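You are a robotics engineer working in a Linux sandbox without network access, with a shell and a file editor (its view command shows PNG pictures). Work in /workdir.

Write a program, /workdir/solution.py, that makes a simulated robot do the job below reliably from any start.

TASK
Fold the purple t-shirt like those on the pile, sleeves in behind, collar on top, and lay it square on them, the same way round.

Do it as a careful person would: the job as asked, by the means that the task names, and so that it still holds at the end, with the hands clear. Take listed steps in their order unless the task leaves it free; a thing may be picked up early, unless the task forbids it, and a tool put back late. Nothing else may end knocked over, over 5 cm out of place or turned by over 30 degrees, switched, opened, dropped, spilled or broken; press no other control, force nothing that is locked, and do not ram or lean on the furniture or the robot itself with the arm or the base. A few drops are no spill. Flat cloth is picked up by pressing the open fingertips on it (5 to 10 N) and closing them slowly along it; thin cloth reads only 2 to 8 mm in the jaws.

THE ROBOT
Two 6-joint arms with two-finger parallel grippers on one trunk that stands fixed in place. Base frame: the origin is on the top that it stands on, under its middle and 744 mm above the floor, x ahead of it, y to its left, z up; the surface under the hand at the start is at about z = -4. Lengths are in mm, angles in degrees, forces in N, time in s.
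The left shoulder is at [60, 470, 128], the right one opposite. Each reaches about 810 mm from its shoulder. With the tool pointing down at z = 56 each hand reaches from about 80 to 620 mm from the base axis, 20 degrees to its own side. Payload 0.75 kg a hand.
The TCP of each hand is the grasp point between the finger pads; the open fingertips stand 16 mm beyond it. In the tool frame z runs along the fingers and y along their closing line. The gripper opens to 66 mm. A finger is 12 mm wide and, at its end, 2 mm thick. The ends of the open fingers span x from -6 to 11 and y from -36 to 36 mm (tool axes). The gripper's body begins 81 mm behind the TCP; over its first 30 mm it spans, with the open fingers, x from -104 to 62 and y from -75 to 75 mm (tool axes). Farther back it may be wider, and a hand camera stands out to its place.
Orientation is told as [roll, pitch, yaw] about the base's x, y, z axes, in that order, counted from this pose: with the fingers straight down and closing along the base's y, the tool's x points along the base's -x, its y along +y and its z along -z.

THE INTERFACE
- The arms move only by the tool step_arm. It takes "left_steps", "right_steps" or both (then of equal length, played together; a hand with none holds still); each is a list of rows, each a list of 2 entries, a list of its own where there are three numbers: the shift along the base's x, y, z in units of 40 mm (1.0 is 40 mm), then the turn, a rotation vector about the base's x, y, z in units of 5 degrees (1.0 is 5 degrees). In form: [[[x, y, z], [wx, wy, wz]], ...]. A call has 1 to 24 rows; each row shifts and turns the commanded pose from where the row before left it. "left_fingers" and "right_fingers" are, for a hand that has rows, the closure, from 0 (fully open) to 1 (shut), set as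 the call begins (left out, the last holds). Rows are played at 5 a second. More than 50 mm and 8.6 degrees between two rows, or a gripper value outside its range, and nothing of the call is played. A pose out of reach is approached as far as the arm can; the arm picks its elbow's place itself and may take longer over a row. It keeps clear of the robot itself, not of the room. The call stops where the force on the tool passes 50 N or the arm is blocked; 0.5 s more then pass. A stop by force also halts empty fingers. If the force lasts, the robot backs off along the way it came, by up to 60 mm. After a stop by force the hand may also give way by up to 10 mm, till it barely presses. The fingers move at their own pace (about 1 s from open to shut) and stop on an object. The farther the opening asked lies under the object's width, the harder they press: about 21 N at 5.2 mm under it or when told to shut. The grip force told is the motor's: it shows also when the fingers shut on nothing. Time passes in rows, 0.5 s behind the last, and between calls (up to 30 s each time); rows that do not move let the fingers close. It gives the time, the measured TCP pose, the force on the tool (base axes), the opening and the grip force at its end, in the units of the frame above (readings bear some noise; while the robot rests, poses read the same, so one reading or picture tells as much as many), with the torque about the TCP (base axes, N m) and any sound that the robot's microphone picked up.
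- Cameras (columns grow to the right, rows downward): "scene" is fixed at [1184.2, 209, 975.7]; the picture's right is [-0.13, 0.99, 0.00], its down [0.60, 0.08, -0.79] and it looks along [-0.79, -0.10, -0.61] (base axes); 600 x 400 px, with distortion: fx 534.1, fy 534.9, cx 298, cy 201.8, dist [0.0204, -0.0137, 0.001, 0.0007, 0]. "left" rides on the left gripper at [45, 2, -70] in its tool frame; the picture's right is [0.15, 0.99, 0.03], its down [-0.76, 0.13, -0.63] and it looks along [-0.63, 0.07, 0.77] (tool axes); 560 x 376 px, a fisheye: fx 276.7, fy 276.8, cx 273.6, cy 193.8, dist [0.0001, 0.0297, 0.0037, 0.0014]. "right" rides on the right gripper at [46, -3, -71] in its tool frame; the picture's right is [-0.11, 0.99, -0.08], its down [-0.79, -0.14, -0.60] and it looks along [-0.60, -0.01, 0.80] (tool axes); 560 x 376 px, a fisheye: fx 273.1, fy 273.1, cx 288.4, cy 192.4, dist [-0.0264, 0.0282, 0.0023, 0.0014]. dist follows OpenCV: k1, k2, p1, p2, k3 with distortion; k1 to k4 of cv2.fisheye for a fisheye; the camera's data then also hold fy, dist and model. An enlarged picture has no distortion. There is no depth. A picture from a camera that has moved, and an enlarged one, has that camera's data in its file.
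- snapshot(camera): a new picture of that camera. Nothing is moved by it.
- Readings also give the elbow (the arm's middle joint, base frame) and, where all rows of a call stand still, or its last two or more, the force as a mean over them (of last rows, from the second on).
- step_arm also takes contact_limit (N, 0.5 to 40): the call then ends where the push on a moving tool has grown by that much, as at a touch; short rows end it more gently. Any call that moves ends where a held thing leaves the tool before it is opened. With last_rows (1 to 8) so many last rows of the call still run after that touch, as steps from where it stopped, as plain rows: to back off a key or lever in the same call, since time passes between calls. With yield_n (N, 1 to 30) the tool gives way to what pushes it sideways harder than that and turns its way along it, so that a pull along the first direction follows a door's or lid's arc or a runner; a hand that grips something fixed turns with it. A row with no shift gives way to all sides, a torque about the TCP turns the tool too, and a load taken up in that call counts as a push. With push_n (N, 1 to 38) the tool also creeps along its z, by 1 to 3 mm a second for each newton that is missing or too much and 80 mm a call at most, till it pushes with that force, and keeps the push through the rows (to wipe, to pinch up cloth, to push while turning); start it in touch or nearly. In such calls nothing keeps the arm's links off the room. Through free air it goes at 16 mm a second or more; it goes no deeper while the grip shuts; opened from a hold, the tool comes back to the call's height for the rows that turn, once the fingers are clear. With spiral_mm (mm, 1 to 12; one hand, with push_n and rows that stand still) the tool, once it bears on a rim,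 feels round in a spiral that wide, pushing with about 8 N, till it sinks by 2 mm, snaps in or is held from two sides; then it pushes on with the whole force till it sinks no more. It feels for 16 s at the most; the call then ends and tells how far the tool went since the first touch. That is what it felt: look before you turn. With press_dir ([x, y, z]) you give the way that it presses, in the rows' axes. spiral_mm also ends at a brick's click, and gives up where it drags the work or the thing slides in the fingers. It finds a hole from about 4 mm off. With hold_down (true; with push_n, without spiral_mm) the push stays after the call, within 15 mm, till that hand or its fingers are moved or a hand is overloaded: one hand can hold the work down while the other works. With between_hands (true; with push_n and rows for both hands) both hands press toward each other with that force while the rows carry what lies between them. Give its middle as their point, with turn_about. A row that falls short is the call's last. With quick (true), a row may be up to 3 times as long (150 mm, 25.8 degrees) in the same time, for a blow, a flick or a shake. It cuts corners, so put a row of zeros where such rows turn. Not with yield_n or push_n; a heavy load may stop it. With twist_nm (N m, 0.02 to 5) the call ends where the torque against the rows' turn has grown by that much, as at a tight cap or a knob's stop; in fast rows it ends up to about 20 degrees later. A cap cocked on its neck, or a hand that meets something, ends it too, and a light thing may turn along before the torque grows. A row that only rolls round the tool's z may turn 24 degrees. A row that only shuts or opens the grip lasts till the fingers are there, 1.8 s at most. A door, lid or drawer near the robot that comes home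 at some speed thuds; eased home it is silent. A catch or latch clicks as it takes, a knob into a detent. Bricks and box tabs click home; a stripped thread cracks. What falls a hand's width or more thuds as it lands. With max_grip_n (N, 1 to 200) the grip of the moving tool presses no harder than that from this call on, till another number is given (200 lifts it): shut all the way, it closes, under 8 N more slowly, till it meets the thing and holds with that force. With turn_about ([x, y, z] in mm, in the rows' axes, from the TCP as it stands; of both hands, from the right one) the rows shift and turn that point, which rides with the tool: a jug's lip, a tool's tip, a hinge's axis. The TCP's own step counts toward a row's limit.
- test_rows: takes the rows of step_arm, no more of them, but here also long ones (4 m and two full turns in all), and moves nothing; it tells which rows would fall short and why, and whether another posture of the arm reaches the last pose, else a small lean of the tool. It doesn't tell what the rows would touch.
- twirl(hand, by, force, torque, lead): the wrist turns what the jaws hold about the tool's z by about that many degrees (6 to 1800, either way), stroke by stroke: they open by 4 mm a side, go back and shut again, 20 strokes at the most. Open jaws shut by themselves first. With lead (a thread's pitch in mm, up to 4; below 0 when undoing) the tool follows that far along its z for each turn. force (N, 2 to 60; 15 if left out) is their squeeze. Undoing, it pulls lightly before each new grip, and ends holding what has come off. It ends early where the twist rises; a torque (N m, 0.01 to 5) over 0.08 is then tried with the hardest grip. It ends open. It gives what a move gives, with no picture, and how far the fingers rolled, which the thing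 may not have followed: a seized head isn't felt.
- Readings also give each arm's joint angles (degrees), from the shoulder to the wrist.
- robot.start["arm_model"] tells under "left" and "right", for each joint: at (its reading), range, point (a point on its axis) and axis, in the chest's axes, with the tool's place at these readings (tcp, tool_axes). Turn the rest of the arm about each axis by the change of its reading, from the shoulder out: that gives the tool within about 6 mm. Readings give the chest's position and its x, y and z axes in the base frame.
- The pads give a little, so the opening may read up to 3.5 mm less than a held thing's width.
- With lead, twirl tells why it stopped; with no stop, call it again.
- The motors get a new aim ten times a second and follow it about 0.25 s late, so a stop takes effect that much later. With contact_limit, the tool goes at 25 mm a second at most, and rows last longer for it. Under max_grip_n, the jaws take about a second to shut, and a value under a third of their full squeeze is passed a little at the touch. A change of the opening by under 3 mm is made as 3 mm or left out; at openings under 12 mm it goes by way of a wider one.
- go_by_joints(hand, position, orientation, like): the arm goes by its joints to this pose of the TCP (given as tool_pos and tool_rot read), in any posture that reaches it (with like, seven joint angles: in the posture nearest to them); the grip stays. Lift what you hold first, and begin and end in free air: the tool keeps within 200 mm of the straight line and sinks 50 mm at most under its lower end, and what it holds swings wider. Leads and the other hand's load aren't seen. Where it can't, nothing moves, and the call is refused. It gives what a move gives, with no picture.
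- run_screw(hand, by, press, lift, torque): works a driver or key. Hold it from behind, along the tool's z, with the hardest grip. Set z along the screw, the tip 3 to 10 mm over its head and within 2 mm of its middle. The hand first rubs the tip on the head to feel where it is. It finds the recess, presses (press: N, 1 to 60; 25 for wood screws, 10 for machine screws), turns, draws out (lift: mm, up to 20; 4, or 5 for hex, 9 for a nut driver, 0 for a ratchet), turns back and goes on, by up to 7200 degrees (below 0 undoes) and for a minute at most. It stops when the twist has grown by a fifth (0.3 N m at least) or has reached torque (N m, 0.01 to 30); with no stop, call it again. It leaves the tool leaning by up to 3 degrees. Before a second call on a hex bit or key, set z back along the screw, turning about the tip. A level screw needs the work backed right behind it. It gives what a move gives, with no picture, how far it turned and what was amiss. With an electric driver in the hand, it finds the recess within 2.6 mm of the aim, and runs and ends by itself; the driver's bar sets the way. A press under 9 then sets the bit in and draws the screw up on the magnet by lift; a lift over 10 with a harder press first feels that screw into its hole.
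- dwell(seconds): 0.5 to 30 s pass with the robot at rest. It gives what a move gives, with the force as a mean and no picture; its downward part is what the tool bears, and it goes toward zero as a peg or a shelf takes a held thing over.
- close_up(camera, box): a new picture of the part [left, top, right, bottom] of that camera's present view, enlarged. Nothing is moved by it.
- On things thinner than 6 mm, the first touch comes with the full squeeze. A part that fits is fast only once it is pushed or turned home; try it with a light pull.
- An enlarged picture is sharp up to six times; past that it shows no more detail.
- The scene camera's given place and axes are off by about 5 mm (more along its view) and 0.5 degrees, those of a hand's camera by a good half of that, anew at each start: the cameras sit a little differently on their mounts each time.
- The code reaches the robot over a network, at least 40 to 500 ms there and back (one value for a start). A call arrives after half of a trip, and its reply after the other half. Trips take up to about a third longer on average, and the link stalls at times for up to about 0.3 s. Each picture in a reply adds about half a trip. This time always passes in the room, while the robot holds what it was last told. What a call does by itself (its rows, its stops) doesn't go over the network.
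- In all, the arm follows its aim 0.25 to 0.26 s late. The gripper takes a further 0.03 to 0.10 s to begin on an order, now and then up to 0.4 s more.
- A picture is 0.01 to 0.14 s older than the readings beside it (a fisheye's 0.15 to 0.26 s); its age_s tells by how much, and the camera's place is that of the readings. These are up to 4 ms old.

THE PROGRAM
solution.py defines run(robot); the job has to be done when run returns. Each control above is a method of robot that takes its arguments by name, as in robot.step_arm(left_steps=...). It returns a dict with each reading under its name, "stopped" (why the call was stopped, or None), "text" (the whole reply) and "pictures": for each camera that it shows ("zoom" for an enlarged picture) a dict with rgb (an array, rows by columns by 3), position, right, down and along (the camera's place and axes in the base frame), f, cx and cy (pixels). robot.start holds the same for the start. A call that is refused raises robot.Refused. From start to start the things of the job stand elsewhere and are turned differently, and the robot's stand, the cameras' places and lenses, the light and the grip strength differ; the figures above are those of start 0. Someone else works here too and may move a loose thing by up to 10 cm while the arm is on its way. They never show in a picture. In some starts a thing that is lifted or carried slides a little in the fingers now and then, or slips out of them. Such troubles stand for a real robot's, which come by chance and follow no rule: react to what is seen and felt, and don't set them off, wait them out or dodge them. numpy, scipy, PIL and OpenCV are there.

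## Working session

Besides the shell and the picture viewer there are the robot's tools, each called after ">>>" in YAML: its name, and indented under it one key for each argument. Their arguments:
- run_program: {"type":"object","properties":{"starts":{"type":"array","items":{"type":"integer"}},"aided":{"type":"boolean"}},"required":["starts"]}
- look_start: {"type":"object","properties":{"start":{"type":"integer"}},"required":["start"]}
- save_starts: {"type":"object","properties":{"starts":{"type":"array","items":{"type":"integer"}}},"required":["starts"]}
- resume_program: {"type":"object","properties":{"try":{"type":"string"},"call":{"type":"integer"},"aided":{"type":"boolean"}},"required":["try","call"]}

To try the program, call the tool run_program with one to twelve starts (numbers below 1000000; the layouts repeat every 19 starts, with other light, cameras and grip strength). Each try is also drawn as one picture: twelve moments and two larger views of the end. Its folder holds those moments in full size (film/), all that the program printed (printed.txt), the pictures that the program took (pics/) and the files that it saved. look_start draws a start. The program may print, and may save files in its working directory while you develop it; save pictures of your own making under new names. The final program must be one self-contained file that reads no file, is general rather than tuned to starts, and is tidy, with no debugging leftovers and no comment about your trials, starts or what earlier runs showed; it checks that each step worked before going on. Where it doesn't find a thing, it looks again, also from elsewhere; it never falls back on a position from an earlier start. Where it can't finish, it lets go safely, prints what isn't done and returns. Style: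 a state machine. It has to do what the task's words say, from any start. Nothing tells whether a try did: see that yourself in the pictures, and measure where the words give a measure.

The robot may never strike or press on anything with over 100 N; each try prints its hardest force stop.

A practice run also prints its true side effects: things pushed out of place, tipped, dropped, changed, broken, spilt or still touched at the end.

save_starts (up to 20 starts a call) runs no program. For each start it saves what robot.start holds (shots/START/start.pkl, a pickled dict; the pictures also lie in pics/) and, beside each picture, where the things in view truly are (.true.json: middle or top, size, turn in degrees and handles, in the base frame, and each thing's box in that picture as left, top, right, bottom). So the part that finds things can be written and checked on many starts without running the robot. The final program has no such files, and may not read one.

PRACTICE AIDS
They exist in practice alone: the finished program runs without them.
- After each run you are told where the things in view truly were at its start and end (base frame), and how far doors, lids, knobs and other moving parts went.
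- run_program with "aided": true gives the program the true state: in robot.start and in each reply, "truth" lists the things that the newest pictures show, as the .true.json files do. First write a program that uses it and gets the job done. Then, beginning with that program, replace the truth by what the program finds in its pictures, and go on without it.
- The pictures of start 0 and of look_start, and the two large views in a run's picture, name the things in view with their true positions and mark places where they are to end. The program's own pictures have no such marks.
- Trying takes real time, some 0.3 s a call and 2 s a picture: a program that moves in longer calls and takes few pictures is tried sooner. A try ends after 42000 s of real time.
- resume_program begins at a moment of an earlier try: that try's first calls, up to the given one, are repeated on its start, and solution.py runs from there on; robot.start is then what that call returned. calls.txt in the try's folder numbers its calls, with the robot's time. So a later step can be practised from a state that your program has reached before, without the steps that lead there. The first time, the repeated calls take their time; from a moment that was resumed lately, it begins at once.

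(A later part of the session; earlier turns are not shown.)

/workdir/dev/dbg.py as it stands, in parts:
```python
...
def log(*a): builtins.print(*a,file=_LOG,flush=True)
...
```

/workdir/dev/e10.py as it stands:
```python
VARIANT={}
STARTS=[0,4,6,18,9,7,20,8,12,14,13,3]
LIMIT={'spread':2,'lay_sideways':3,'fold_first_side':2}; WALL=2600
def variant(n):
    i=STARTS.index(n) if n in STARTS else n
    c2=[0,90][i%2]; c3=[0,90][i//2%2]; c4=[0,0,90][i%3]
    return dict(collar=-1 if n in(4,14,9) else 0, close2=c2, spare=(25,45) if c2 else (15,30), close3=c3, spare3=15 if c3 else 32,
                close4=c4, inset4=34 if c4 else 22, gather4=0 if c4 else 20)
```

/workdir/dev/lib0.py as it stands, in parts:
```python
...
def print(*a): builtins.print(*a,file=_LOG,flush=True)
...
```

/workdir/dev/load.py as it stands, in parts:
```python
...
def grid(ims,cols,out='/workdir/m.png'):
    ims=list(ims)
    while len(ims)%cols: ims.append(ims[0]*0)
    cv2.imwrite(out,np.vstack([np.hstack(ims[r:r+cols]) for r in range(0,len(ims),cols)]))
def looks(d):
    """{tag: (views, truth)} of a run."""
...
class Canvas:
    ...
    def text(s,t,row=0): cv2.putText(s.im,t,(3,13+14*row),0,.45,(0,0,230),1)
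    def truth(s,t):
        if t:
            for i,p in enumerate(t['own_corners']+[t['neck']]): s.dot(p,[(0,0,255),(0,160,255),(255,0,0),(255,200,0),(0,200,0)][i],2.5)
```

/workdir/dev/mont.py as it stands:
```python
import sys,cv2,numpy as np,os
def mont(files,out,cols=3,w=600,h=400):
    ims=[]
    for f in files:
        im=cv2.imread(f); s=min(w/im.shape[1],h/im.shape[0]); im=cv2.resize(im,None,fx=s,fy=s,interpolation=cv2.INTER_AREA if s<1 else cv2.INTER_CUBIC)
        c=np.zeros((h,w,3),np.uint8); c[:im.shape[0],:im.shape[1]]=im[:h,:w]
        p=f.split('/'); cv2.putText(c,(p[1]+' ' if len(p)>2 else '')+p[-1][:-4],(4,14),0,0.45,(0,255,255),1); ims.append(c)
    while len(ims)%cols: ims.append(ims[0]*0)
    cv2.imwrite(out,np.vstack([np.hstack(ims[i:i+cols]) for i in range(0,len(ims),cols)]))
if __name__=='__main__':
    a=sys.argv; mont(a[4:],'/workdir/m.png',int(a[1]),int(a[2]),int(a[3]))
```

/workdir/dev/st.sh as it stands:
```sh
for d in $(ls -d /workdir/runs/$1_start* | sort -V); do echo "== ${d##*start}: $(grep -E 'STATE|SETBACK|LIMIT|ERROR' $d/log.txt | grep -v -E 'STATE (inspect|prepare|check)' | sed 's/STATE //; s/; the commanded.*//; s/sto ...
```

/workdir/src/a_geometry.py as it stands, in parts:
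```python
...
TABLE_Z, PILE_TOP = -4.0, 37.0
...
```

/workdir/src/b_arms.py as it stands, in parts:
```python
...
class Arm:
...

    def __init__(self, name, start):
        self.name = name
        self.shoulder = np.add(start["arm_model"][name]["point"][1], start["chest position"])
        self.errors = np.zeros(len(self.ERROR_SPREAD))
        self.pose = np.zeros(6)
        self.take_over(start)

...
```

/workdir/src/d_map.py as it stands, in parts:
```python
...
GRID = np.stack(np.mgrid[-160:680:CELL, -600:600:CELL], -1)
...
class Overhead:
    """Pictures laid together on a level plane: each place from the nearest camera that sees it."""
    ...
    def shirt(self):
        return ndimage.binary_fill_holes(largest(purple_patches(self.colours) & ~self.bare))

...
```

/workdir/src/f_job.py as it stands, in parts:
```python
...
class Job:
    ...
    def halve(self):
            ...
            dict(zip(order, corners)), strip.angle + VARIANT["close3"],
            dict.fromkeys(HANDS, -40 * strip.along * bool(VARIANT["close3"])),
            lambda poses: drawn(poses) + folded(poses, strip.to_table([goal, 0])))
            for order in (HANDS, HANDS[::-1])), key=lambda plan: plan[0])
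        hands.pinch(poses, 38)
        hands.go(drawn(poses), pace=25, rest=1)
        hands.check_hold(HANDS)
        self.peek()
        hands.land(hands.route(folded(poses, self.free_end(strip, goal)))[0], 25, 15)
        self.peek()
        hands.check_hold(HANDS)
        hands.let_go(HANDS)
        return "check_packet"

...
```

>>> run_program:
  starts: [0,4,6,18,9,7,20,8,12,14,13,3]
  aided: true

```text
start 0: the program ran to its end; ended at 230 s after 130 calls; force stops 0; side effects: none; picture: runs/013_start0/film.png
truly, at the start (base frame, mm): purple t-shirt middle [264.0, -166.0, 21.0], its own corners (two of the hem, then the upper outer ends) [[248.0, -156.0, -3.0], [271.0, -219.0, -3.0], [286.0, -258.0, 1.0], [213.0, -81.0, -4.0]], the middle of its top edge [243.0, -279.0, -3.0], 24% lying open; folded t-shirt middle [264.0, 314.0, 27.0], turned 81.0 degrees; folded t-shirt middle [255.0, 316.0, 6.0], turned 78.0 degrees
truly, at the end (base frame, mm): purple t-shirt middle [280.0, 307.0, 51.0], its own corners (two of the hem, then the upper outer ends) [[189.0, 301.0, 47.0], [195.0, 357.0, 46.0], [263.0, 253.0, 61.0], [270.0, 251.0, 46.0]], the middle of its top edge [177.0, 322.0, 41.0], 25% lying open

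start 4: the program ran to its end; ended at 232 s after 154 calls; force stops 0; side effects: none; picture: runs/013_start4/film.png
truly, at the start (base frame, mm): purple t-shirt middle [282.0, -137.0, 21.0], its own corners (two of the hem, then the upper outer ends) [[267.0, -125.0, -4.0], [283.0, -190.0, -4.0], [293.0, -231.0, 0.0], [239.0, -47.0, -4.0]], the middle of its top edge [249.0, -247.0, -4.0], 24% lying open; folded t-shirt middle [183.0, 228.0, 26.0], turned 95.0 degrees; folded t-shirt middle [171.0, 220.0, 5.0], turned 93.0 degrees
truly, at the end (base frame, mm): purple t-shirt middle [186.0, 243.0, 53.0], its own corners (two of the hem, then the upper outer ends) [[105.0, 179.0, 56.0], [84.0, 251.0, 52.0], [152.0, 207.0, 44.0], [163.0, 269.0, 50.0]], the middle of its top edge [103.0, 209.0, 54.0], 26% lying open

start 6: the program ran to its end; ended at 291 s after 173 calls; force stops 0; side effects: none; picture: runs/013_start6/film.png
truly, at the start (base frame, mm): purple t-shirt middle [210.0, 207.0, 23.0], its own corners (two of the hem, then the upper outer ends) [[228.0, 201.0, -2.0], [192.0, 257.0, -2.0], [169.0, 292.0, 2.0], [279.0, 136.0, -2.0]], the middle of its top edge [206.0, 322.0, -2.0], 24% lying open; folded t-shirt middle [288.0, -322.0, 28.0], turned -68.0 degrees; folded t-shirt middle [296.0, -309.0, 7.0], turned -71.0 degrees
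truly, at the end (base frame, mm): purple t-shirt middle [320.0, -318.0, 56.0], its own corners (two of the hem, then the upper outer ends) [[335.0, -200.0, 57.0], [393.0, -315.0, 60.0], [348.0, -282.0, 63.0], [301.0, -328.0, 50.0]], the middle of its top edge [281.0, -280.0, 79.0], 25% lying open

start 18: the program ran to its end; ended at 218 s after 132 calls; force stops 0; side effects: none; picture: runs/013_start18/film.png
truly, at the start (base frame, mm): purple t-shirt middle [223.0, -172.0, 21.0], its own corners (two of the hem, then the upper outer ends) [[205.0, -166.0, -3.0], [242.0, -222.0, -3.0], [266.0, -257.0, 1.0], [153.0, -103.0, -4.0]], the middle of its top edge [230.0, -287.0, -3.0], 24% lying open; folded t-shirt middle [200.0, 238.0, 27.0], turned 64.0 degrees; folded t-shirt middle [191.0, 234.0, 5.0], turned 61.0 degrees
truly, at the end (base frame, mm): purple t-shirt middle [231.0, 218.0, 60.0], its own corners (two of the hem, then the upper outer ends) [[217.0, 332.0, 41.0], [187.0, 336.0, 46.0], [204.0, 189.0, 38.0], [213.0, 174.0, 41.0]], the middle of its top edge [169.0, 180.0, 82.0], 21% lying open

start 9: the program ran to its end; ended at 240 s after 162 calls; force stops 0; side effects: none; picture: runs/013_start9/film.png
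truly, at the start (base frame, mm): purple t-shirt middle [216.0, -266.0, 16.0], its own corners (two of the hem, then the upper outer ends) [[198.0, -259.0, -9.0], [231.0, -317.0, -8.0], [252.0, -354.0, -4.0], [151.0, -191.0, -9.0]], the middle of its top edge [214.0, -381.0, -8.0], 24% lying open; folded t-shirt middle [168.0, 229.0, 21.0], turned 113.0 degrees; folded t-shirt middle [160.0, 217.0, 0.0], turned 110.0 degrees
truly, at the end (base frame, mm): purple t-shirt middle [181.0, 216.0, 53.0], its own corners (two of the hem, then the upper outer ends) [[88.0, 179.0, 41.0], [182.0, 267.0, 33.0], [175.0, 172.0, 53.0], [120.0, 238.0, 38.0]], the middle of its top edge [108.0, 204.0, 53.0], 21% lying open

start 7: the program ran to its end; ended at 208 s after 141 calls; force stops 0; side effects: none; picture: runs/013_start7/film.png
truly, at the start (base frame, mm): purple t-shirt middle [225.0, 194.0, 24.0], its own corners (two of the hem, then the upper outer ends) [[244.0, 190.0, 0.0], [202.0, 243.0, 0.0], [176.0, 275.0, 4.0], [300.0, 130.0, 0.0]], the middle of its top edge [210.0, 308.0, 0.0], 24% lying open; folded t-shirt middle [309.0, -325.0, 30.0], turned -56.0 degrees; folded t-shirt middle [315.0, -320.0, 9.0], turned -59.0 degrees
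truly, at the end (base frame, mm): purple t-shirt middle [342.0, -318.0, 62.0], its own corners (two of the hem, then the upper outer ends) [[346.0, -213.0, 97.0], [357.0, -352.0, 105.0], [366.0, -289.0, 50.0], [306.0, -349.0, 45.0]], the middle of its top edge [318.0, -288.0, 89.0], 21% lying open

start 20: the program ran to its end; ended at 361 s after 188 calls; force stops 0; side effects: none; picture: runs/013_start20/film.png
truly, at the start (base frame, mm): purple t-shirt middle [240.0, 282.0, 19.0], its own corners (two of the hem, then the upper outer ends) [[258.0, 274.0, -6.0], [227.0, 334.0, -6.0], [208.0, 371.0, -2.0], [301.0, 204.0, -6.0]], the middle of its top edge [247.0, 397.0, -6.0], 24% lying open; folded t-shirt middle [141.0, -242.0, 24.0], turned -113.0 degrees; folded t-shirt middle [150.0, -242.0, 3.0], turned -116.0 degrees
truly, at the end (base frame, mm): purple t-shirt middle [106.0, -275.0, 58.0], its own corners (two of the hem, then the upper outer ends) [[25.0, -282.0, 41.0], [183.0, -322.0, 36.0], [151.0, -227.0, 40.0], [84.0, -266.0, 59.0]], the middle of its top edge [205.0, -226.0, 43.0], 23% lying open

start 8: the program ran to its end; ended at 139 s after 92 calls; force stops 0; side effects: none; picture: runs/013_start8/film.png
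truly, at the start (base frame, mm): purple t-shirt middle [112.0, -152.0, 25.0], its own corners (two of the hem, then the upper outer ends) [[99.0, -138.0, 0.0], [105.0, -205.0, 1.0], [109.0, -247.0, 5.0], [85.0, -57.0, 0.0]], the middle of its top edge [62.0, -256.0, 1.0], 24% lying open
truly, at the end (base frame, mm): purple t-shirt middle [225.0, -46.0, 5.0], its own corners (two of the hem, then the upper outer ends) [[81.0, -262.0, 8.0], [360.0, -243.0, 1.0], [426.0, 36.0, -40.0], [167.0, 60.0, 17.0]], the middle of its top edge [227.0, 138.0, 2.0], 79% lying open

start 12: the program ran to its end; ended at 207 s after 132 calls; force stops 0; side effects: none; picture: runs/013_start12/film.png
truly, at the start (base frame, mm): purple t-shirt middle [118.0, -214.0, 17.0], its own corners (two of the hem, then the upper outer ends) [[99.0, -213.0, -7.0], [150.0, -256.0, -7.0], [183.0, -283.0, -3.0], [31.0, -166.0, -8.0]], the middle of its top edge [157.0, -322.0, -7.0], 24% lying open; folded t-shirt middle [115.0, 228.0, 23.0], turned 95.0 degrees; folded t-shirt middle [103.0, 221.0, 2.0], turned 92.0 degrees
truly, at the end (base frame, mm): purple t-shirt middle [129.0, 245.0, 53.0], its own corners (two of the hem, then the upper outer ends) [[147.0, 343.0, 8.0], [55.0, 301.0, 35.0], [143.0, 265.0, 36.0], [200.0, 146.0, 35.0]], the middle of its top edge [16.0, 183.0, 49.0], 26% lying open

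start 14: the program ran to its end; ended at 249 s after 157 calls; force stops 0; side effects: none; picture: runs/013_start14/film.png
truly, at the start (base frame, mm): purple t-shirt middle [181.0, -87.0, 20.0], its own corners (two of the hem, then the upper outer ends) [[162.0, -83.0, -5.0], [203.0, -136.0, -5.0], [230.0, -168.0, -1.0], [105.0, -23.0, -5.0]], the middle of its top edge [196.0, -201.0, -5.0], 24% lying open; folded t-shirt middle [286.0, 302.0, 25.0], turned 92.0 degrees; folded t-shirt middle [275.0, 297.0, 4.0], turned 90.0 degrees
truly, at the end (base frame, mm): purple t-shirt middle [329.0, 336.0, 52.0], its own corners (two of the hem, then the upper outer ends) [[199.0, 226.0, 59.0], [208.0, 349.0, 47.0], [322.0, 321.0, 47.0], [314.0, 343.0, 66.0]], the middle of its top edge [298.0, 400.0, 75.0], 29% lying open

start 13: the program ran to its end; ended at 229 s after 144 calls; force stops 0; side effects: none; picture: runs/013_start13/film.png
truly, at the start (base frame, mm): purple t-shirt middle [260.0, -225.0, 25.0], its own corners (two of the hem, then the upper outer ends) [[242.0, -225.0, 1.0], [292.0, -268.0, 1.0], [325.0, -295.0, 5.0], [174.0, -177.0, 1.0]], the middle of its top edge [299.0, -334.0, 1.0], 24% lying open; folded t-shirt middle [210.0, 253.0, 31.0], turned 87.0 degrees; folded t-shirt middle [200.0, 255.0, 10.0], turned 84.0 degrees
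truly, at the end (base frame, mm): purple t-shirt middle [249.0, 204.0, 45.0], its own corners (two of the hem, then the upper outer ends) [[250.0, 64.0, 7.0], [194.0, 113.0, 8.0], [246.0, 236.0, 51.0], [292.0, 202.0, 46.0]], the middle of its top edge [132.0, 243.0, 43.0], 33% lying open

start 3: the program ran to its end; ended at 195 s after 130 calls; force stops 0; side effects: none; picture: runs/013_start3/film.png
truly, at the start (base frame, mm): purple t-shirt middle [229.0, -240.0, 21.0], its own corners (two of the hem, then the upper outer ends) [[213.0, -229.0, -3.0], [234.0, -293.0, -3.0], [247.0, -333.0, 1.0], [180.0, -154.0, -4.0]], the middle of its top edge [205.0, -352.0, -3.0], 24% lying open; folded t-shirt middle [250.0, 224.0, 27.0], turned 71.0 degrees; folded t-shirt middle [240.0, 225.0, 6.0], turned 68.0 degrees
truly, at the end (base frame, mm): purple t-shirt middle [252.0, 190.0, 44.0], its own corners (two of the hem, then the upper outer ends) [[265.0, 54.0, 17.0], [223.0, 111.0, 51.0], [251.0, 271.0, 38.0], [211.0, 175.0, 48.0]], the middle of its top edge [112.0, 251.0, 39.0], 37% lying open
```

```bash
cd /workdir; sh dev/st.sh 013
cat > dev/v4.py <<'E'
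"""v4.py RUN scale tags(comma) starts... : crops about the shirt of the last look with each tag"""
from load import *
run,k,tags=sys.argv[1],float(sys.argv[2]),sys.argv[3].split(',')
starts=sys.argv[4:] or sorted((d.split('start')[-1] for d in glob.glob(f'/workdir/runs/{run}_start*')),key=int)
SZ={'lay_sideways':(4,480),'spread':(4,480),'fold_first_side':(4,480),'fold_second_side':(8,470),'halve':(14,320),'stack':(53,340)}
Hh=int(os.environ.get('H',350))
rows=[]
for s in starts:
    L=looks(f'/workdir/runs/{run}_start{s}'); ims=[]
    for t in tags:
        z,w=SZ.get(t,(14,340)); c=[x for x in L if x[2:]==t]
        if not c: ims.append(np.zeros((len(np.arange(0,Hh,1/k)),len(np.arange(0,w,1/k)),3),np.uint8)); continue
        V,T=L[c[-1]]; O=Overhead(V,TABLE_Z+z); P=GRID[O.shirt()]; m=np.round((P.min(0)+P.max(0))/2)
        C=Canvas(O,k,(m[0]-Hh/2,m[0]+Hh/2),(m[1]-w/2,m[1]+w/2),300); C.truth(T); C.text(s+' '+c[-1]); ims.append(C.im)
    h=min(i.shape[0] for i in ims); rows.append(np.hstack([i[:h] for i in ims]))
h,w=min(r.shape[0] for r in rows),min(r.shape[1] for r in rows)
grid([r[:h,:w] for r in rows],max(1,2000//w))
E
cd dev; python v4.py 013 0.8 lay_sideways,fold_first_side,fold_second_side,halve,stack 0 4 6 18 9 7
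```

```text
== 0: spread;lay_sideways;fold_first_side;fold_second_side;halve;stack;
== 3: spread;lay_sideways;fold_first_side;fold_second_side;halve;stack;
== 4: spread;lay_sideways;lay_sideways;fold_first_side;fold_second_side;halve;stack;
== 6: spread;lay_sideways;lay_sideways;lay_sideways;fold_first_side;fold_second_side;halve;stack;
== 7: spread;lay_sideways;fold_first_side;fold_second_side;halve;stack;
== 8: spread;lay_sideways;lay_sideways;lay_sideways;LIMIT lay_sideways;
== 9: spread;lay_sideways;lay_sideways;fold_first_side;fold_second_side;halve;stack;
== 12: spread;lay_sideways;fold_first_side;fold_second_side;halve;stack;
== 13: spread;lay_sideways;fold_first_side;fold_second_side;halve;stack;
== 14: spread;lay_sideways;lay_sideways;fold_first_side;fold_second_side;halve;stack;
== 18: spread;lay_sideways;fold_first_side;fold_second_side;halve;stack;
== 20: spread;lay_sideways;SETBACK the left hand holds no cloth;spread;lay_sideways;lay_sideways;fold_first_side;fold_second_side;halve;stack;
```

View /workdir/m.png

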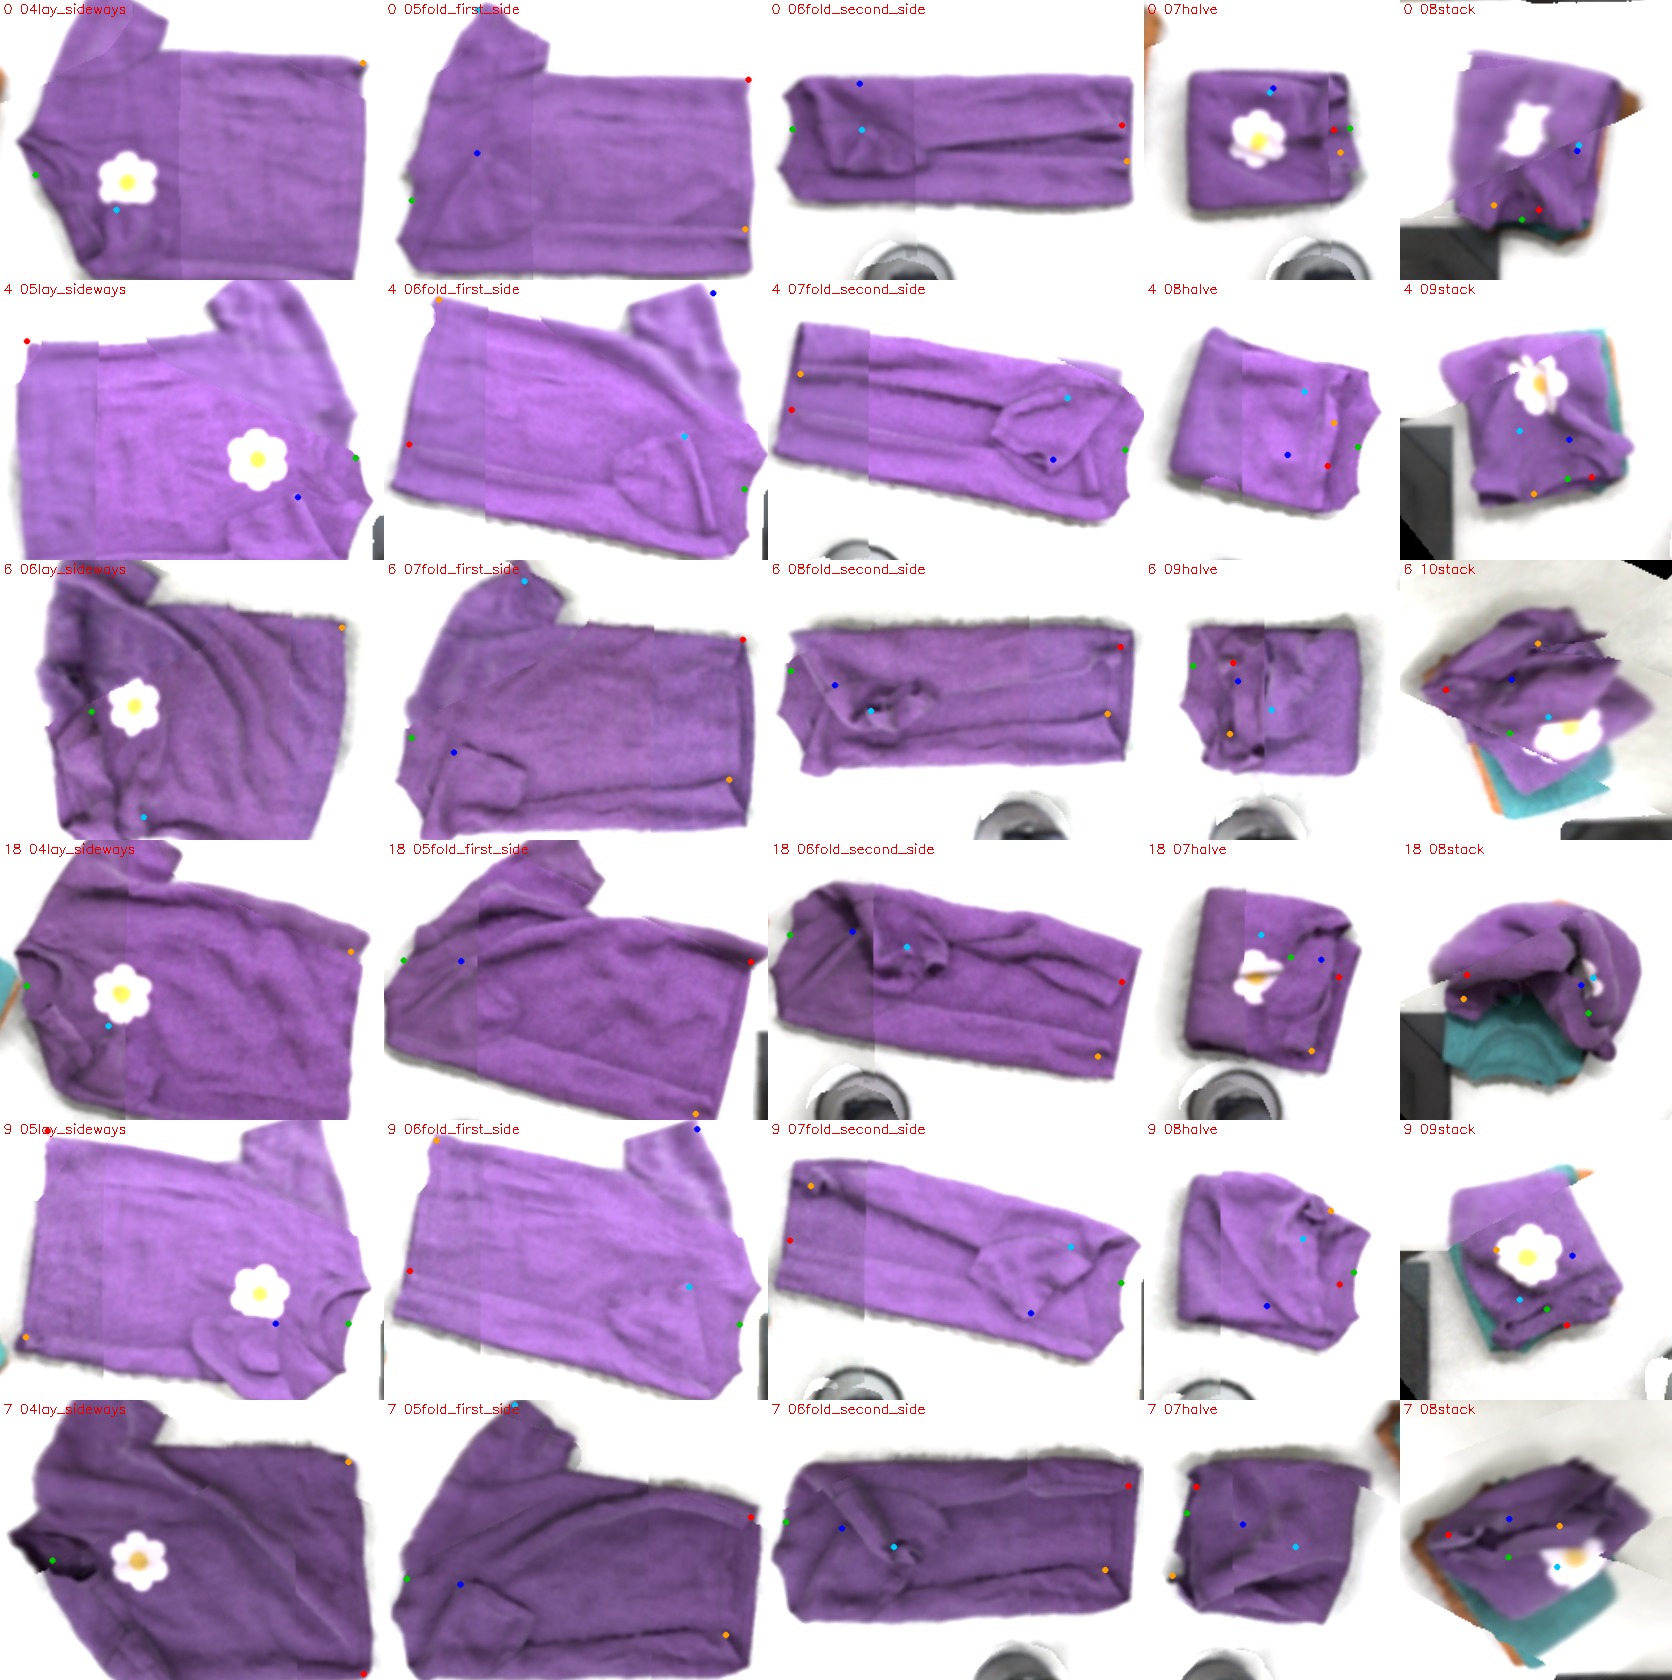

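```bash
cd /workdir/dev; python v4.py 013 0.8 lay_sideways,fold_first_side,fold_second_side,halve,stack 20 12 14 13 3; cd ..; cat > dev/ph.py <<'E'
"""ph.py RUN state starts: gaps, landings and oblongs of a state"""
import sys,glob,re
run,state=sys.argv[1:3]
for s in sys.argv[3:] or sorted((d.split('start')[-1] for d in glob.glob(f'/workdir/runs/{run}_start*')),key=int):
    T=open(f'/workdir/runs/{run}_start{s}/log.txt').read(); parts=T.split('STATE ')
    for i,p in enumerate(parts):
        if p.startswith(state+'\n'):
            g=[' '.join(re.findall(r' g([\d.]+)/',l)) for l in p.split('\n') if re.search(r' g\d\d?\.\d/[12]\d',l)]
            o=[re.sub(r'array|[(),\']|\.\d| +(?= )','',l[11:]) for q in parts[i+1:i+2] for l in q.split('\n') if '__init__' in l][-1:]
            print(s,'gaps',g[0] if g else '','->',g[-1] if g else '',*o)
            if '-' not in state:
                for l in p.split('\n'):
                    if 'landed' in l or 'free_end' in l or 'TROUBLE' in l: print('    ',re.sub(r'array|[(){},\':]|\.\d*| +(?= )|np.float64|landed','',l).replace('left','L').replace('right','R').replace('  ',' ').replace('  ',' '))
E
python - <<'E'
exec(open('/workdir/dev/e10.py').read())
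for n in STARTS: v=variant(n); print(n,v['close2'],v['close3'],v['close4'])
E
python dev/ph.py 013 stack
```

```text
0 0 0 0
4 90 0 0
6 0 90 90
18 90 90 0
9 0 0 0
7 90 0 90
20 0 90 0
8 90 90 0
12 0 0 90
14 90 0 0
13 0 90 0
3 90 90 90
0 gaps 7.1 5.7 -> 5.9 4.8  [202 183] [274 312] 172 beyond 15
      TROUBLE [2] L [126 -15 -4 12 0 0 ] R [250 -7 -4 2 -36 -1]
      L [122 -14 -4 12 0 0 ] [-0 -0 8] R [250 -6 -4 2 -36 -1] [-0 1 10 ]
      TROUBLE [2] L [126 -15 -4 12 0 0 ] R [250 -7 -4 2 -36 -1]
      L [215 388 53 -90 16 0 ] [-2 -0 3] R [ 197 261 53 -100 0 56 ] [1 1 0]
3 gaps 5.6 5.9 -> 5.0 5.3  [263 195] [236.  222] 160 beyond 57
      TROUBLE [3] L [ 79 -129 -4 -97 -1 -7] R [ 222 -142 -4 82 3 27]
      L [ 79 -126 -4 -97 -1 -7] [-0 -3 7] R [ 222 -145 -4 82 3 27] [ 2 3 10]
      TROUBLE [3] L [ 79 -129 -4 -97 -1 -7] R [ 222 -142 -4 82 3 27]
      L [ 204 324 53 -205 16 0 ] [-0 2 3] R [141 195 53 -25 16 27] [ 5 -1 0]
4 gaps 6.5 4.2 -> 6.1 3.4  [198 179] [181 245] -170 beyond 20
      L [ 283 -146 -4 -35 26 -18] [ 3 -1 13] R [ 136 -111 -4 174 19 -1] [0 0 7 ]
      TROUBLE [0 0 6] L [134 302 87 76 13 8 ] R [157 153 87 286 14 54]
      TROUBLE [2] L [108 297 53 76 8 0 ] R [132 149 53 286 12 46]
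      L [109 299 53 76 8 0 ] [-0 1 4] R [132 150 53 286 12 46] [ 2 -2 -2]
      TROUBLE [2] L [108 297 53 76 8 0 ] R [132 149 53 286 12 46]
      TROUBLE [8 14] L [102 322 177 76 8 0 ] R [123 92 163 286 14 54]
6 gaps 5.4 5.4 -> 4.8 4.5  [195 185] [ 330 -315] 35 beyond 23
      L [263 42 -4 -81 -4 27] [ 1 -0 12] R [118 30 -4 88 -0 -4 ] [0 2 7]
      TROUBLE [0 0 0 0 0 6] L [ 145 -305 237 32 -0 -86 ] R [ 216 -431 237 202 9 -22]
      TROUBLE [2 0 0] L [ 145 -305 207 32 -0 -74 ] R [ 216 -431 207 202 9 -22]
      TROUBLE [1] L [ 311 -240 53 32 -0 -56 ] R [ 383 -360 53 202 -0 -24 ]
      L [ 306 -236 53 32 -0 -56 ] [-3 -2 5] R [ 377 -363 53 202 -0 -24 ] [-0 -0 2]
      TROUBLE [1] L [ 311 -240 53 32 -0 -56 ] R [ 383 -360 53 202 -0 -24 ]
7 gaps 6.6 7.8 -> 5.1 6.2  [144 205] [ 350 -322] 35 beyond 21
      TROUBLE [3] L [288 -0 28 -87 -0 12 ] R [135 18 28 82 -1 -7]
      TROUBLE [1] L [290 -2 -4 -87 -0 12 ] R [136 20 -4 82 -1 -7]
      L [288 -0 -4 -87 -0 12 ] [-0 -1 4] R [135 18 -4 82 -1 -7] [-0 -0 14]
      TROUBLE [1] L [290 -2 -4 -87 -0 12 ] R [136 20 -5 82 -1 -7]
      TROUBLE [1] L [290 -2 -4 -87 -0 12 ] R [136 20 -5 82 -1 -7]
      TROUBLE [0 0 0 0 0 3] L [ 168 -304 240 45 -0 -86 ] R [ 260 -428 240 215 38 -12]
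      TROUBLE [9 0 0] L [ 169 -308 210 45 -0 -74 ] R [ 260 -432 210 215 38 -12]
      L [ 317 -224 53 45 -0 -56 ] [-0 -2 1] R [ 408 -348 53 215 17 -17 ] [ 0 -1 10]
9 gaps 3.8 5.8 -> 3.2 4.5  [196 157. ] [175 222] -161 beyond 15
      TROUBLE [1] L [ 245 -170 28 -32 30 -19] R [ 112 -134 28 167 31 -7]
      TROUBLE [1] L [ 246 -175 -4 -32 30 -19] R [ 112 -134 -4 167 31 -7]
      L [ 245 -170 -4 -32 30 -19] [ 1 -4 7] R [ 112 -134 -4 167 31 -7] [-0 0 4 ]
      TROUBLE [1] L [ 246 -175 -4 -32 30 -19] R [ 112 -134 -7 167 31 -7]
      TROUBLE [1] L [ 246 -175 -4 -32 30 -19] R [ 112 -134 -7 167 31 -7]
      TROUBLE [0 0 0 0 0 2] L [253 342 250 92 0 0 ] R [300 212 250 292 60 60]
      TROUBLE [0 0 6] L [101 279 87 92 -5 5] R [149 149 87 292 14 54]
      TROUBLE [10] L [ 76 269 53 92 -8 0 ] R [129 140 53 292 12 46]
      L [ 78 270 53 92 -8 0 ] [0 0 2] R [126 140 53 292 12 46] [ 1 -1 -3]
      TROUBLE [10] L [ 76 269 53 92 -8 0 ] R [129 140 53 292 12 46]
      TROUBLE [15 12] L [ 83 269 97 92 -8 0 ] R [120 108 83 292 12 46]
12 gaps 3.9 6.3 -> 3.4 4.9  [198 188] [ 97 242] -170 beyond 35
      TROUBLE [9] L [ 60 -79 -4 -55 -4 6] R [191 -94 -4 65 -15 -32]
      L [ 61 -74 -4 -55 -4 6] [ 1 -1 10] R [190 -94 -4 65 -15 -32] [-1 1 12]
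      TROUBLE [8] L [ 60 -79 -2 -55 -4 6] R [191 -94 -0 65 -15 -32]
      TROUBLE [8] L [ 60 -79 -2 -55 -4 6] R [191 -94 3 65 -15 -32]
      TROUBLE [8] L [ 60 -79 -2 -55 -4 6] R [191 -94 5 65 -15 -32]
      TROUBLE [8] L [ 60 -79 -2 -55 -4 6] R [191 -94 5 65 -15 -32]
      L [ 46 293 53 -134 34 3] [-0 0 5] R [ 50 163 53 -14 -9 22] [ 0 0 -0]
13 gaps 5.6 4.0 -> 5.2 3.6  [239 204] [244.  208] 153 beyond 33
      L [ 132 -104 -4 -4 12 -1 ] [ 0 -1 3] R [ 246 -108 -4 5 -27 -2] [0 0 5]
      L [ 151 313 53 -101 35 -0] [0 0 7] R [133 200 53 -91 0 48 ] [ 8 -0 -10]
14 gaps 5.2 4.9 -> 4.9 4.1  [230 203] [313 326] -178 beyond 28
      TROUBLE [5] L [215 -30 28 4 -35 -2] R [ 67 -6 28 174 -35 3]
      TROUBLE [4] L [213 -30 -4 4 -35 -2] R [ 68 -7 -4 174 -35 3]
      L [215 -30 -4 4 -35 -2] [ 0 -0 11 ] R [ 67 -6 -4 174 -35 3] [-1 5 16]
      TROUBLE [4] L [213 -30 -3 4 -35 -2] R [ 68 -7 -0 174 -35 3]
      TROUBLE [4] L [213 -30 -0 4 -35 -2] R [ 68 -7 3 174 -35 3]
      TROUBLE [4] L [213 -30 2 4 -35 -2] R [ 68 -7 6 174 -35 3]
      TROUBLE [4] L [213 -30 2 4 -35 -2] R [ 68 -7 6 174 -35 3]
      TROUBLE [3 0 0 0 0 7] L [402 383 241 102 0 0 ] R [399 234 241 272 60 60]
      TROUBLE [4 0 0] L [403 385 211 102 0 0 ] R [400 235 211 272 60 60]
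      L [224 378 53 102 16 0 ] [ 0 -1 7] R [221 228 53 272 39 39] [ 6 -0 1]
18 gaps 3.5 6.2 -> 3.5 5.5  [141 218] [236 226] 148 beyond 49
      L [ 69 -97 -4 -1 -4 0] [ 1 -3 7] R [ 240 -123 -4 -11 -23 4] [ 1 2 11]
      L [ 192 339 53 -105 24 0 ] [-0 -1 6] R [ 126 179 53 -115 -12 46] [ 0 -2 -2 ]
20 gaps 3.4 7.2 -> 3.8 6.5  [186 214] [ 107 -286] -1 beyond 10
      L [277 138 -4 -1 -32 0] [ 0 -2 6] R [145 132 -4 29 17 9] [ 2 3 11]
      L [ 211 -205 53 70 -24 -41] [-3 0 -4] R [ 175 -332 53 100 -33 11] [-3 -0 3 ]
```

View /workdir/m.png

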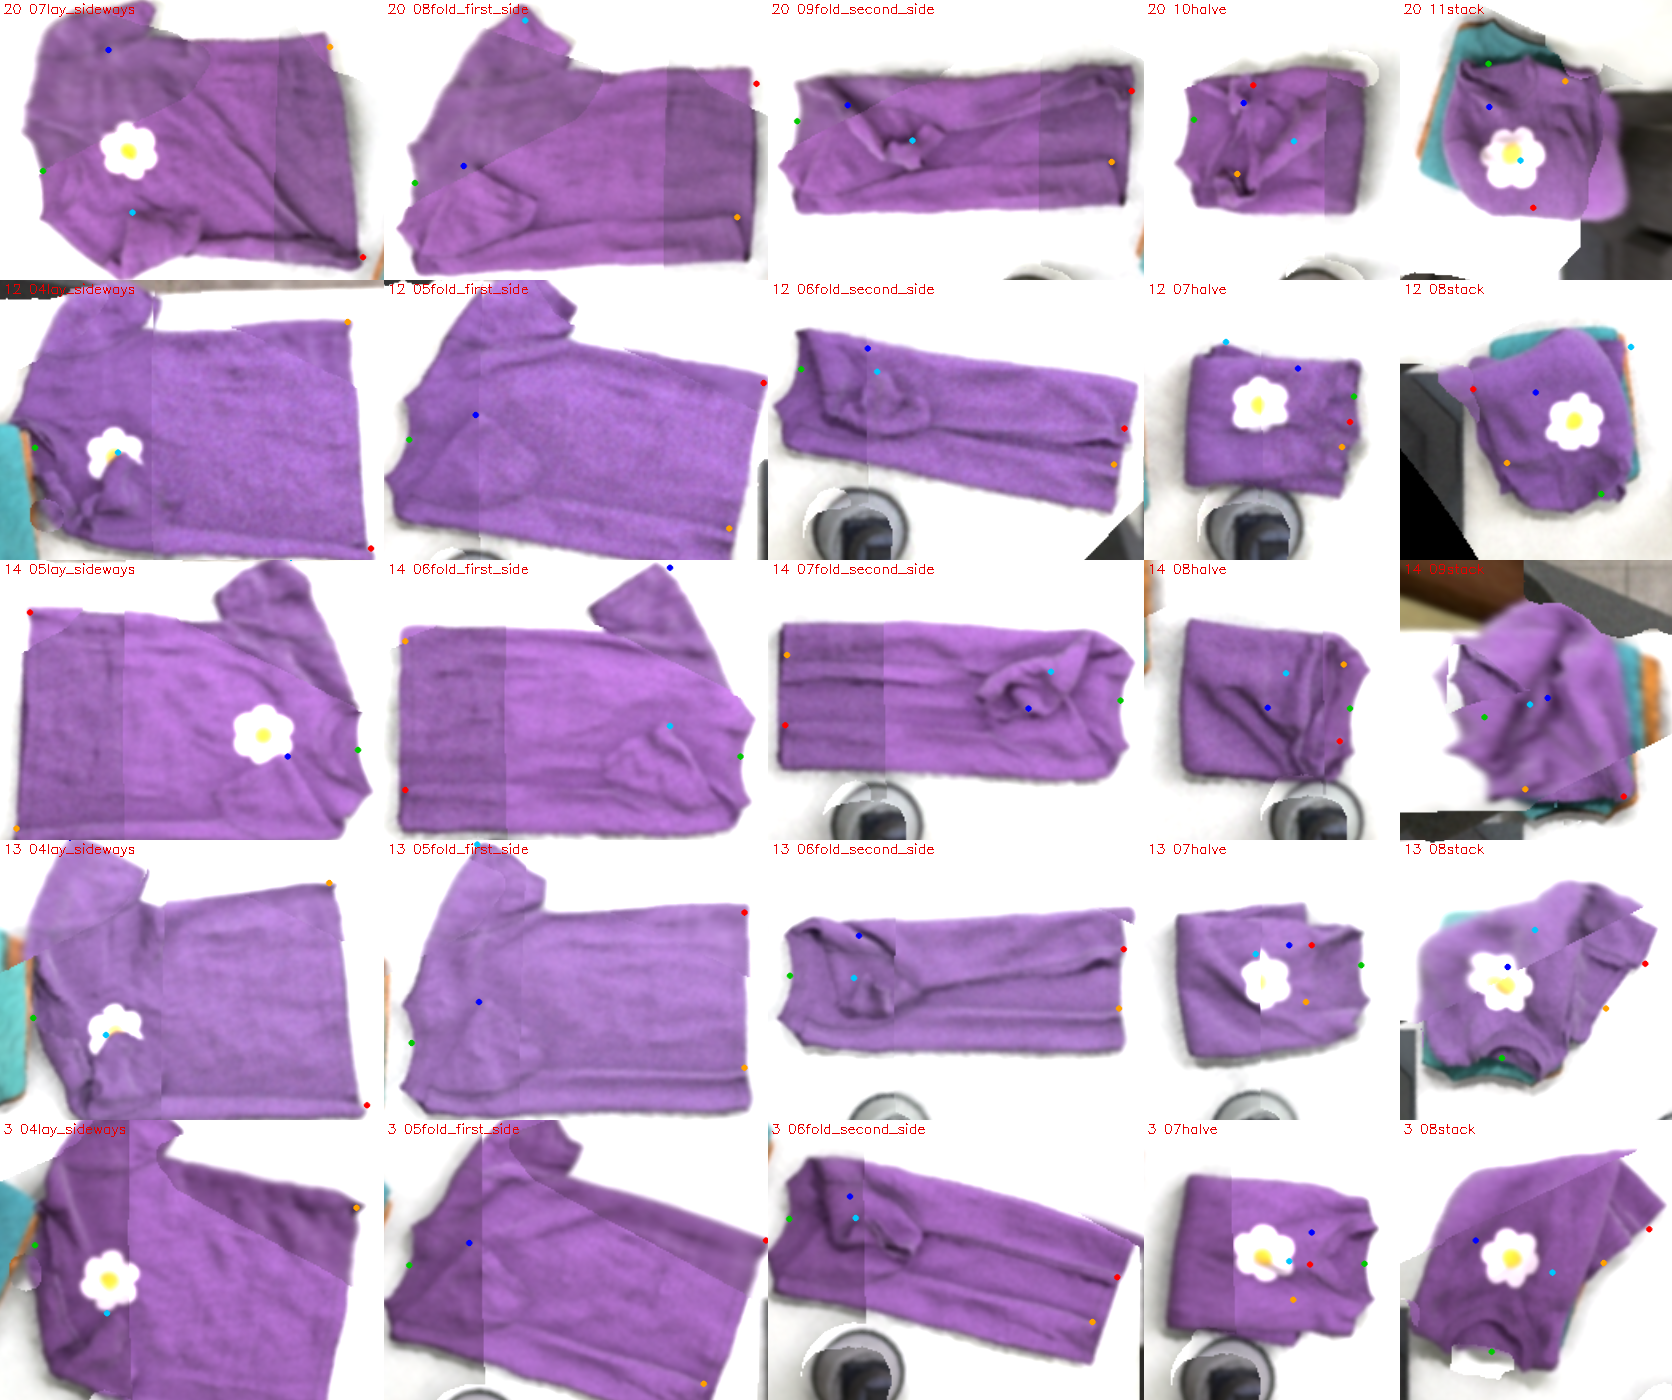

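```bash
cd /workdir; F=""; for s in 0 4 9 14; do F="$F $(ls runs/013_start$s/pics/*zoom.png | tail -4)"; done; python dev/mont.py 4 500 333 $F; python dev/ph.py 013 halve | grep -v TROUBLE
```

```text
0 gaps 2.2 3.6 -> 2.1 3.4  [201 166] [184 68] -88 beyond 10
      L [245 136 -4 -0 -8 0 ] [ 0 -2 7] R [124 136 -4 39 12 10] [0 1 9]
      free_end 39 [ 30 -10 ]
      L [255 -5 18 -0 -22 9] [-3 1 1] R [134 -4 18 39 5 31] [-1 -0 6]
3 gaps 4.7 4.3 -> 4.3 4.0  [237 195] [152.  -55] -97 beyond 12
      L [ 121 95 -4 -104 -6 -23] [-1 -3 6] R [261 52 -4 75 2 7] [-0 3 10]
      free_end 9 [10 0]
      L [ 83 -68 18 -104 -16 0 ] [ 1 3 -2] R [ 223 -111 18 75 0 40 ] [2 3 5]
4 gaps 3.8 2.7 -> 3.8 2.3  [221 183] [230.  -47] -105 beyond 8
      L [317 67 -4 -10 0 0 ] [-0 1 5 ] R [180 94 -4 179 12 -0] [-0 1 5]
      free_end -24 [-51 -10 ]
      L [ 287 -138 18 -10 17 -17 ] [ 2 1 -3] R [ 149 -110 18 179 16 27] [2 2 5]
6 gaps 4.2 4.2 -> 4.2 3.8  [208.  180] [188 -24] 89 beyond 10
      L [ 119 -116 -4 -89 0 -8 ] [ 0 -3 8] R [ 254 -128 -4 90 -0 28 ] [-0 2 5]
      free_end 20 [20 -0 ]
      L [118 12 18 -89 5 -31] [ 1 -1 5] R [253 0 18 90 0 -2] [-1 -0 -1]
7 gaps 2.7 2.3 -> 2.7 2.3  [206 197] [206 -55] 82 beyond 12
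      L [ 121 -126 -4 29 -17 -10 ] [-0 -0 0] R [ 276 -140 -4 -0 -12 0 ] [-0 0 11]
      free_end 21 [ 3 10 ]
      L [127 40 18 29 -5 -31] [-0 -1 2] R [282 27 18 -0 -0 -8 ] [-3 -3 4]
9 gaps 2.9 3.5 -> 2.9 3.2  [219 186] [205 -67] -103 beyond 14
      L [305 68 -4 -13 -7 1] [0 0 4] R [170 89 -4 166 0 0 ] [-0 1 1]
      free_end -35 [-54 -10 ]
      L [ 269 -142 18 -13 17 -17 ] [ 0 0 -7] R [ 134 -121 18 166 16 27] [0 5 4]
12 gaps 3.4 3.1 -> 3.4 3.1  [206 165] [132.  -18] -95 beyond 9
      L [ 118 85 -4 -190 7 -1] [-0 -2 6] R [234 64 -4 -10 -11 2] [1 1 8]
      free_end -6 [-29 10 ]
      L [ 72 -102 18 -190 -32 -23] [ 2 -1 2] R [ 188 -123 18 -10 0 40 ] [1 2 2]
13 gaps 4.0 4.4 -> 3.6 4.4  [222 177] [194 -18] -85 beyond 6
      L [248 114 -4 -89 0 -24 ] [-0 -1 6] R [126 102 -4 90 -0 24 ] [-0 1 4]
      free_end 8 [8 0 ]
      L [249 -58 18 -89 -13 -8 ] [-1 1 0] R [127 -69 18 90 -5 31] [0 0 5]
14 gaps 3.2 4.6 -> 2.9 3.8  [214 187. ] [148 63] -96 beyond 11
      L [ 89 112 -4 -182 12 -0] [0 0 5] R [236 110 -4 17 19 6] [-0 3 14]
      free_end 48 [44 10 ]
      L [ 76 6 18 -182 -32 -23] [ 0 -0 2] R [223 4 18 17 0 40 ] [-1 2 1]
18 gaps 3.9 2.7 -> 3.5 2.3  [191 203. ] [168 -45] -101 beyond 6
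      L [ 131 92 -4 -100 -4 -23] [ 0 -1 7] R [275 50 -4 79 0 3] [ 2 2 10]
      free_end 6 [ 6 -0 ]
      L [ 102 -60 18 -100 -5 5] [ 4 -0 0] R [ 246 -102 18 79 7 39] [0 2 4]
20 gaps 4.2 2.3 -> 3.8 2.3  [214 174] [211 52] 89 beyond 12
      L [ 158 -104 -4 -88 0 -4 ] [-0 -1 5] R [ 296 -114 -4 91 -0 32 ] [-0 -0 7]
      free_end -32 [-32 -0 ]
      L [148 89 18 -88 -5 -31] [-0 -2 3] R [287 79 18 91 -8 13] [0 1 2]
```

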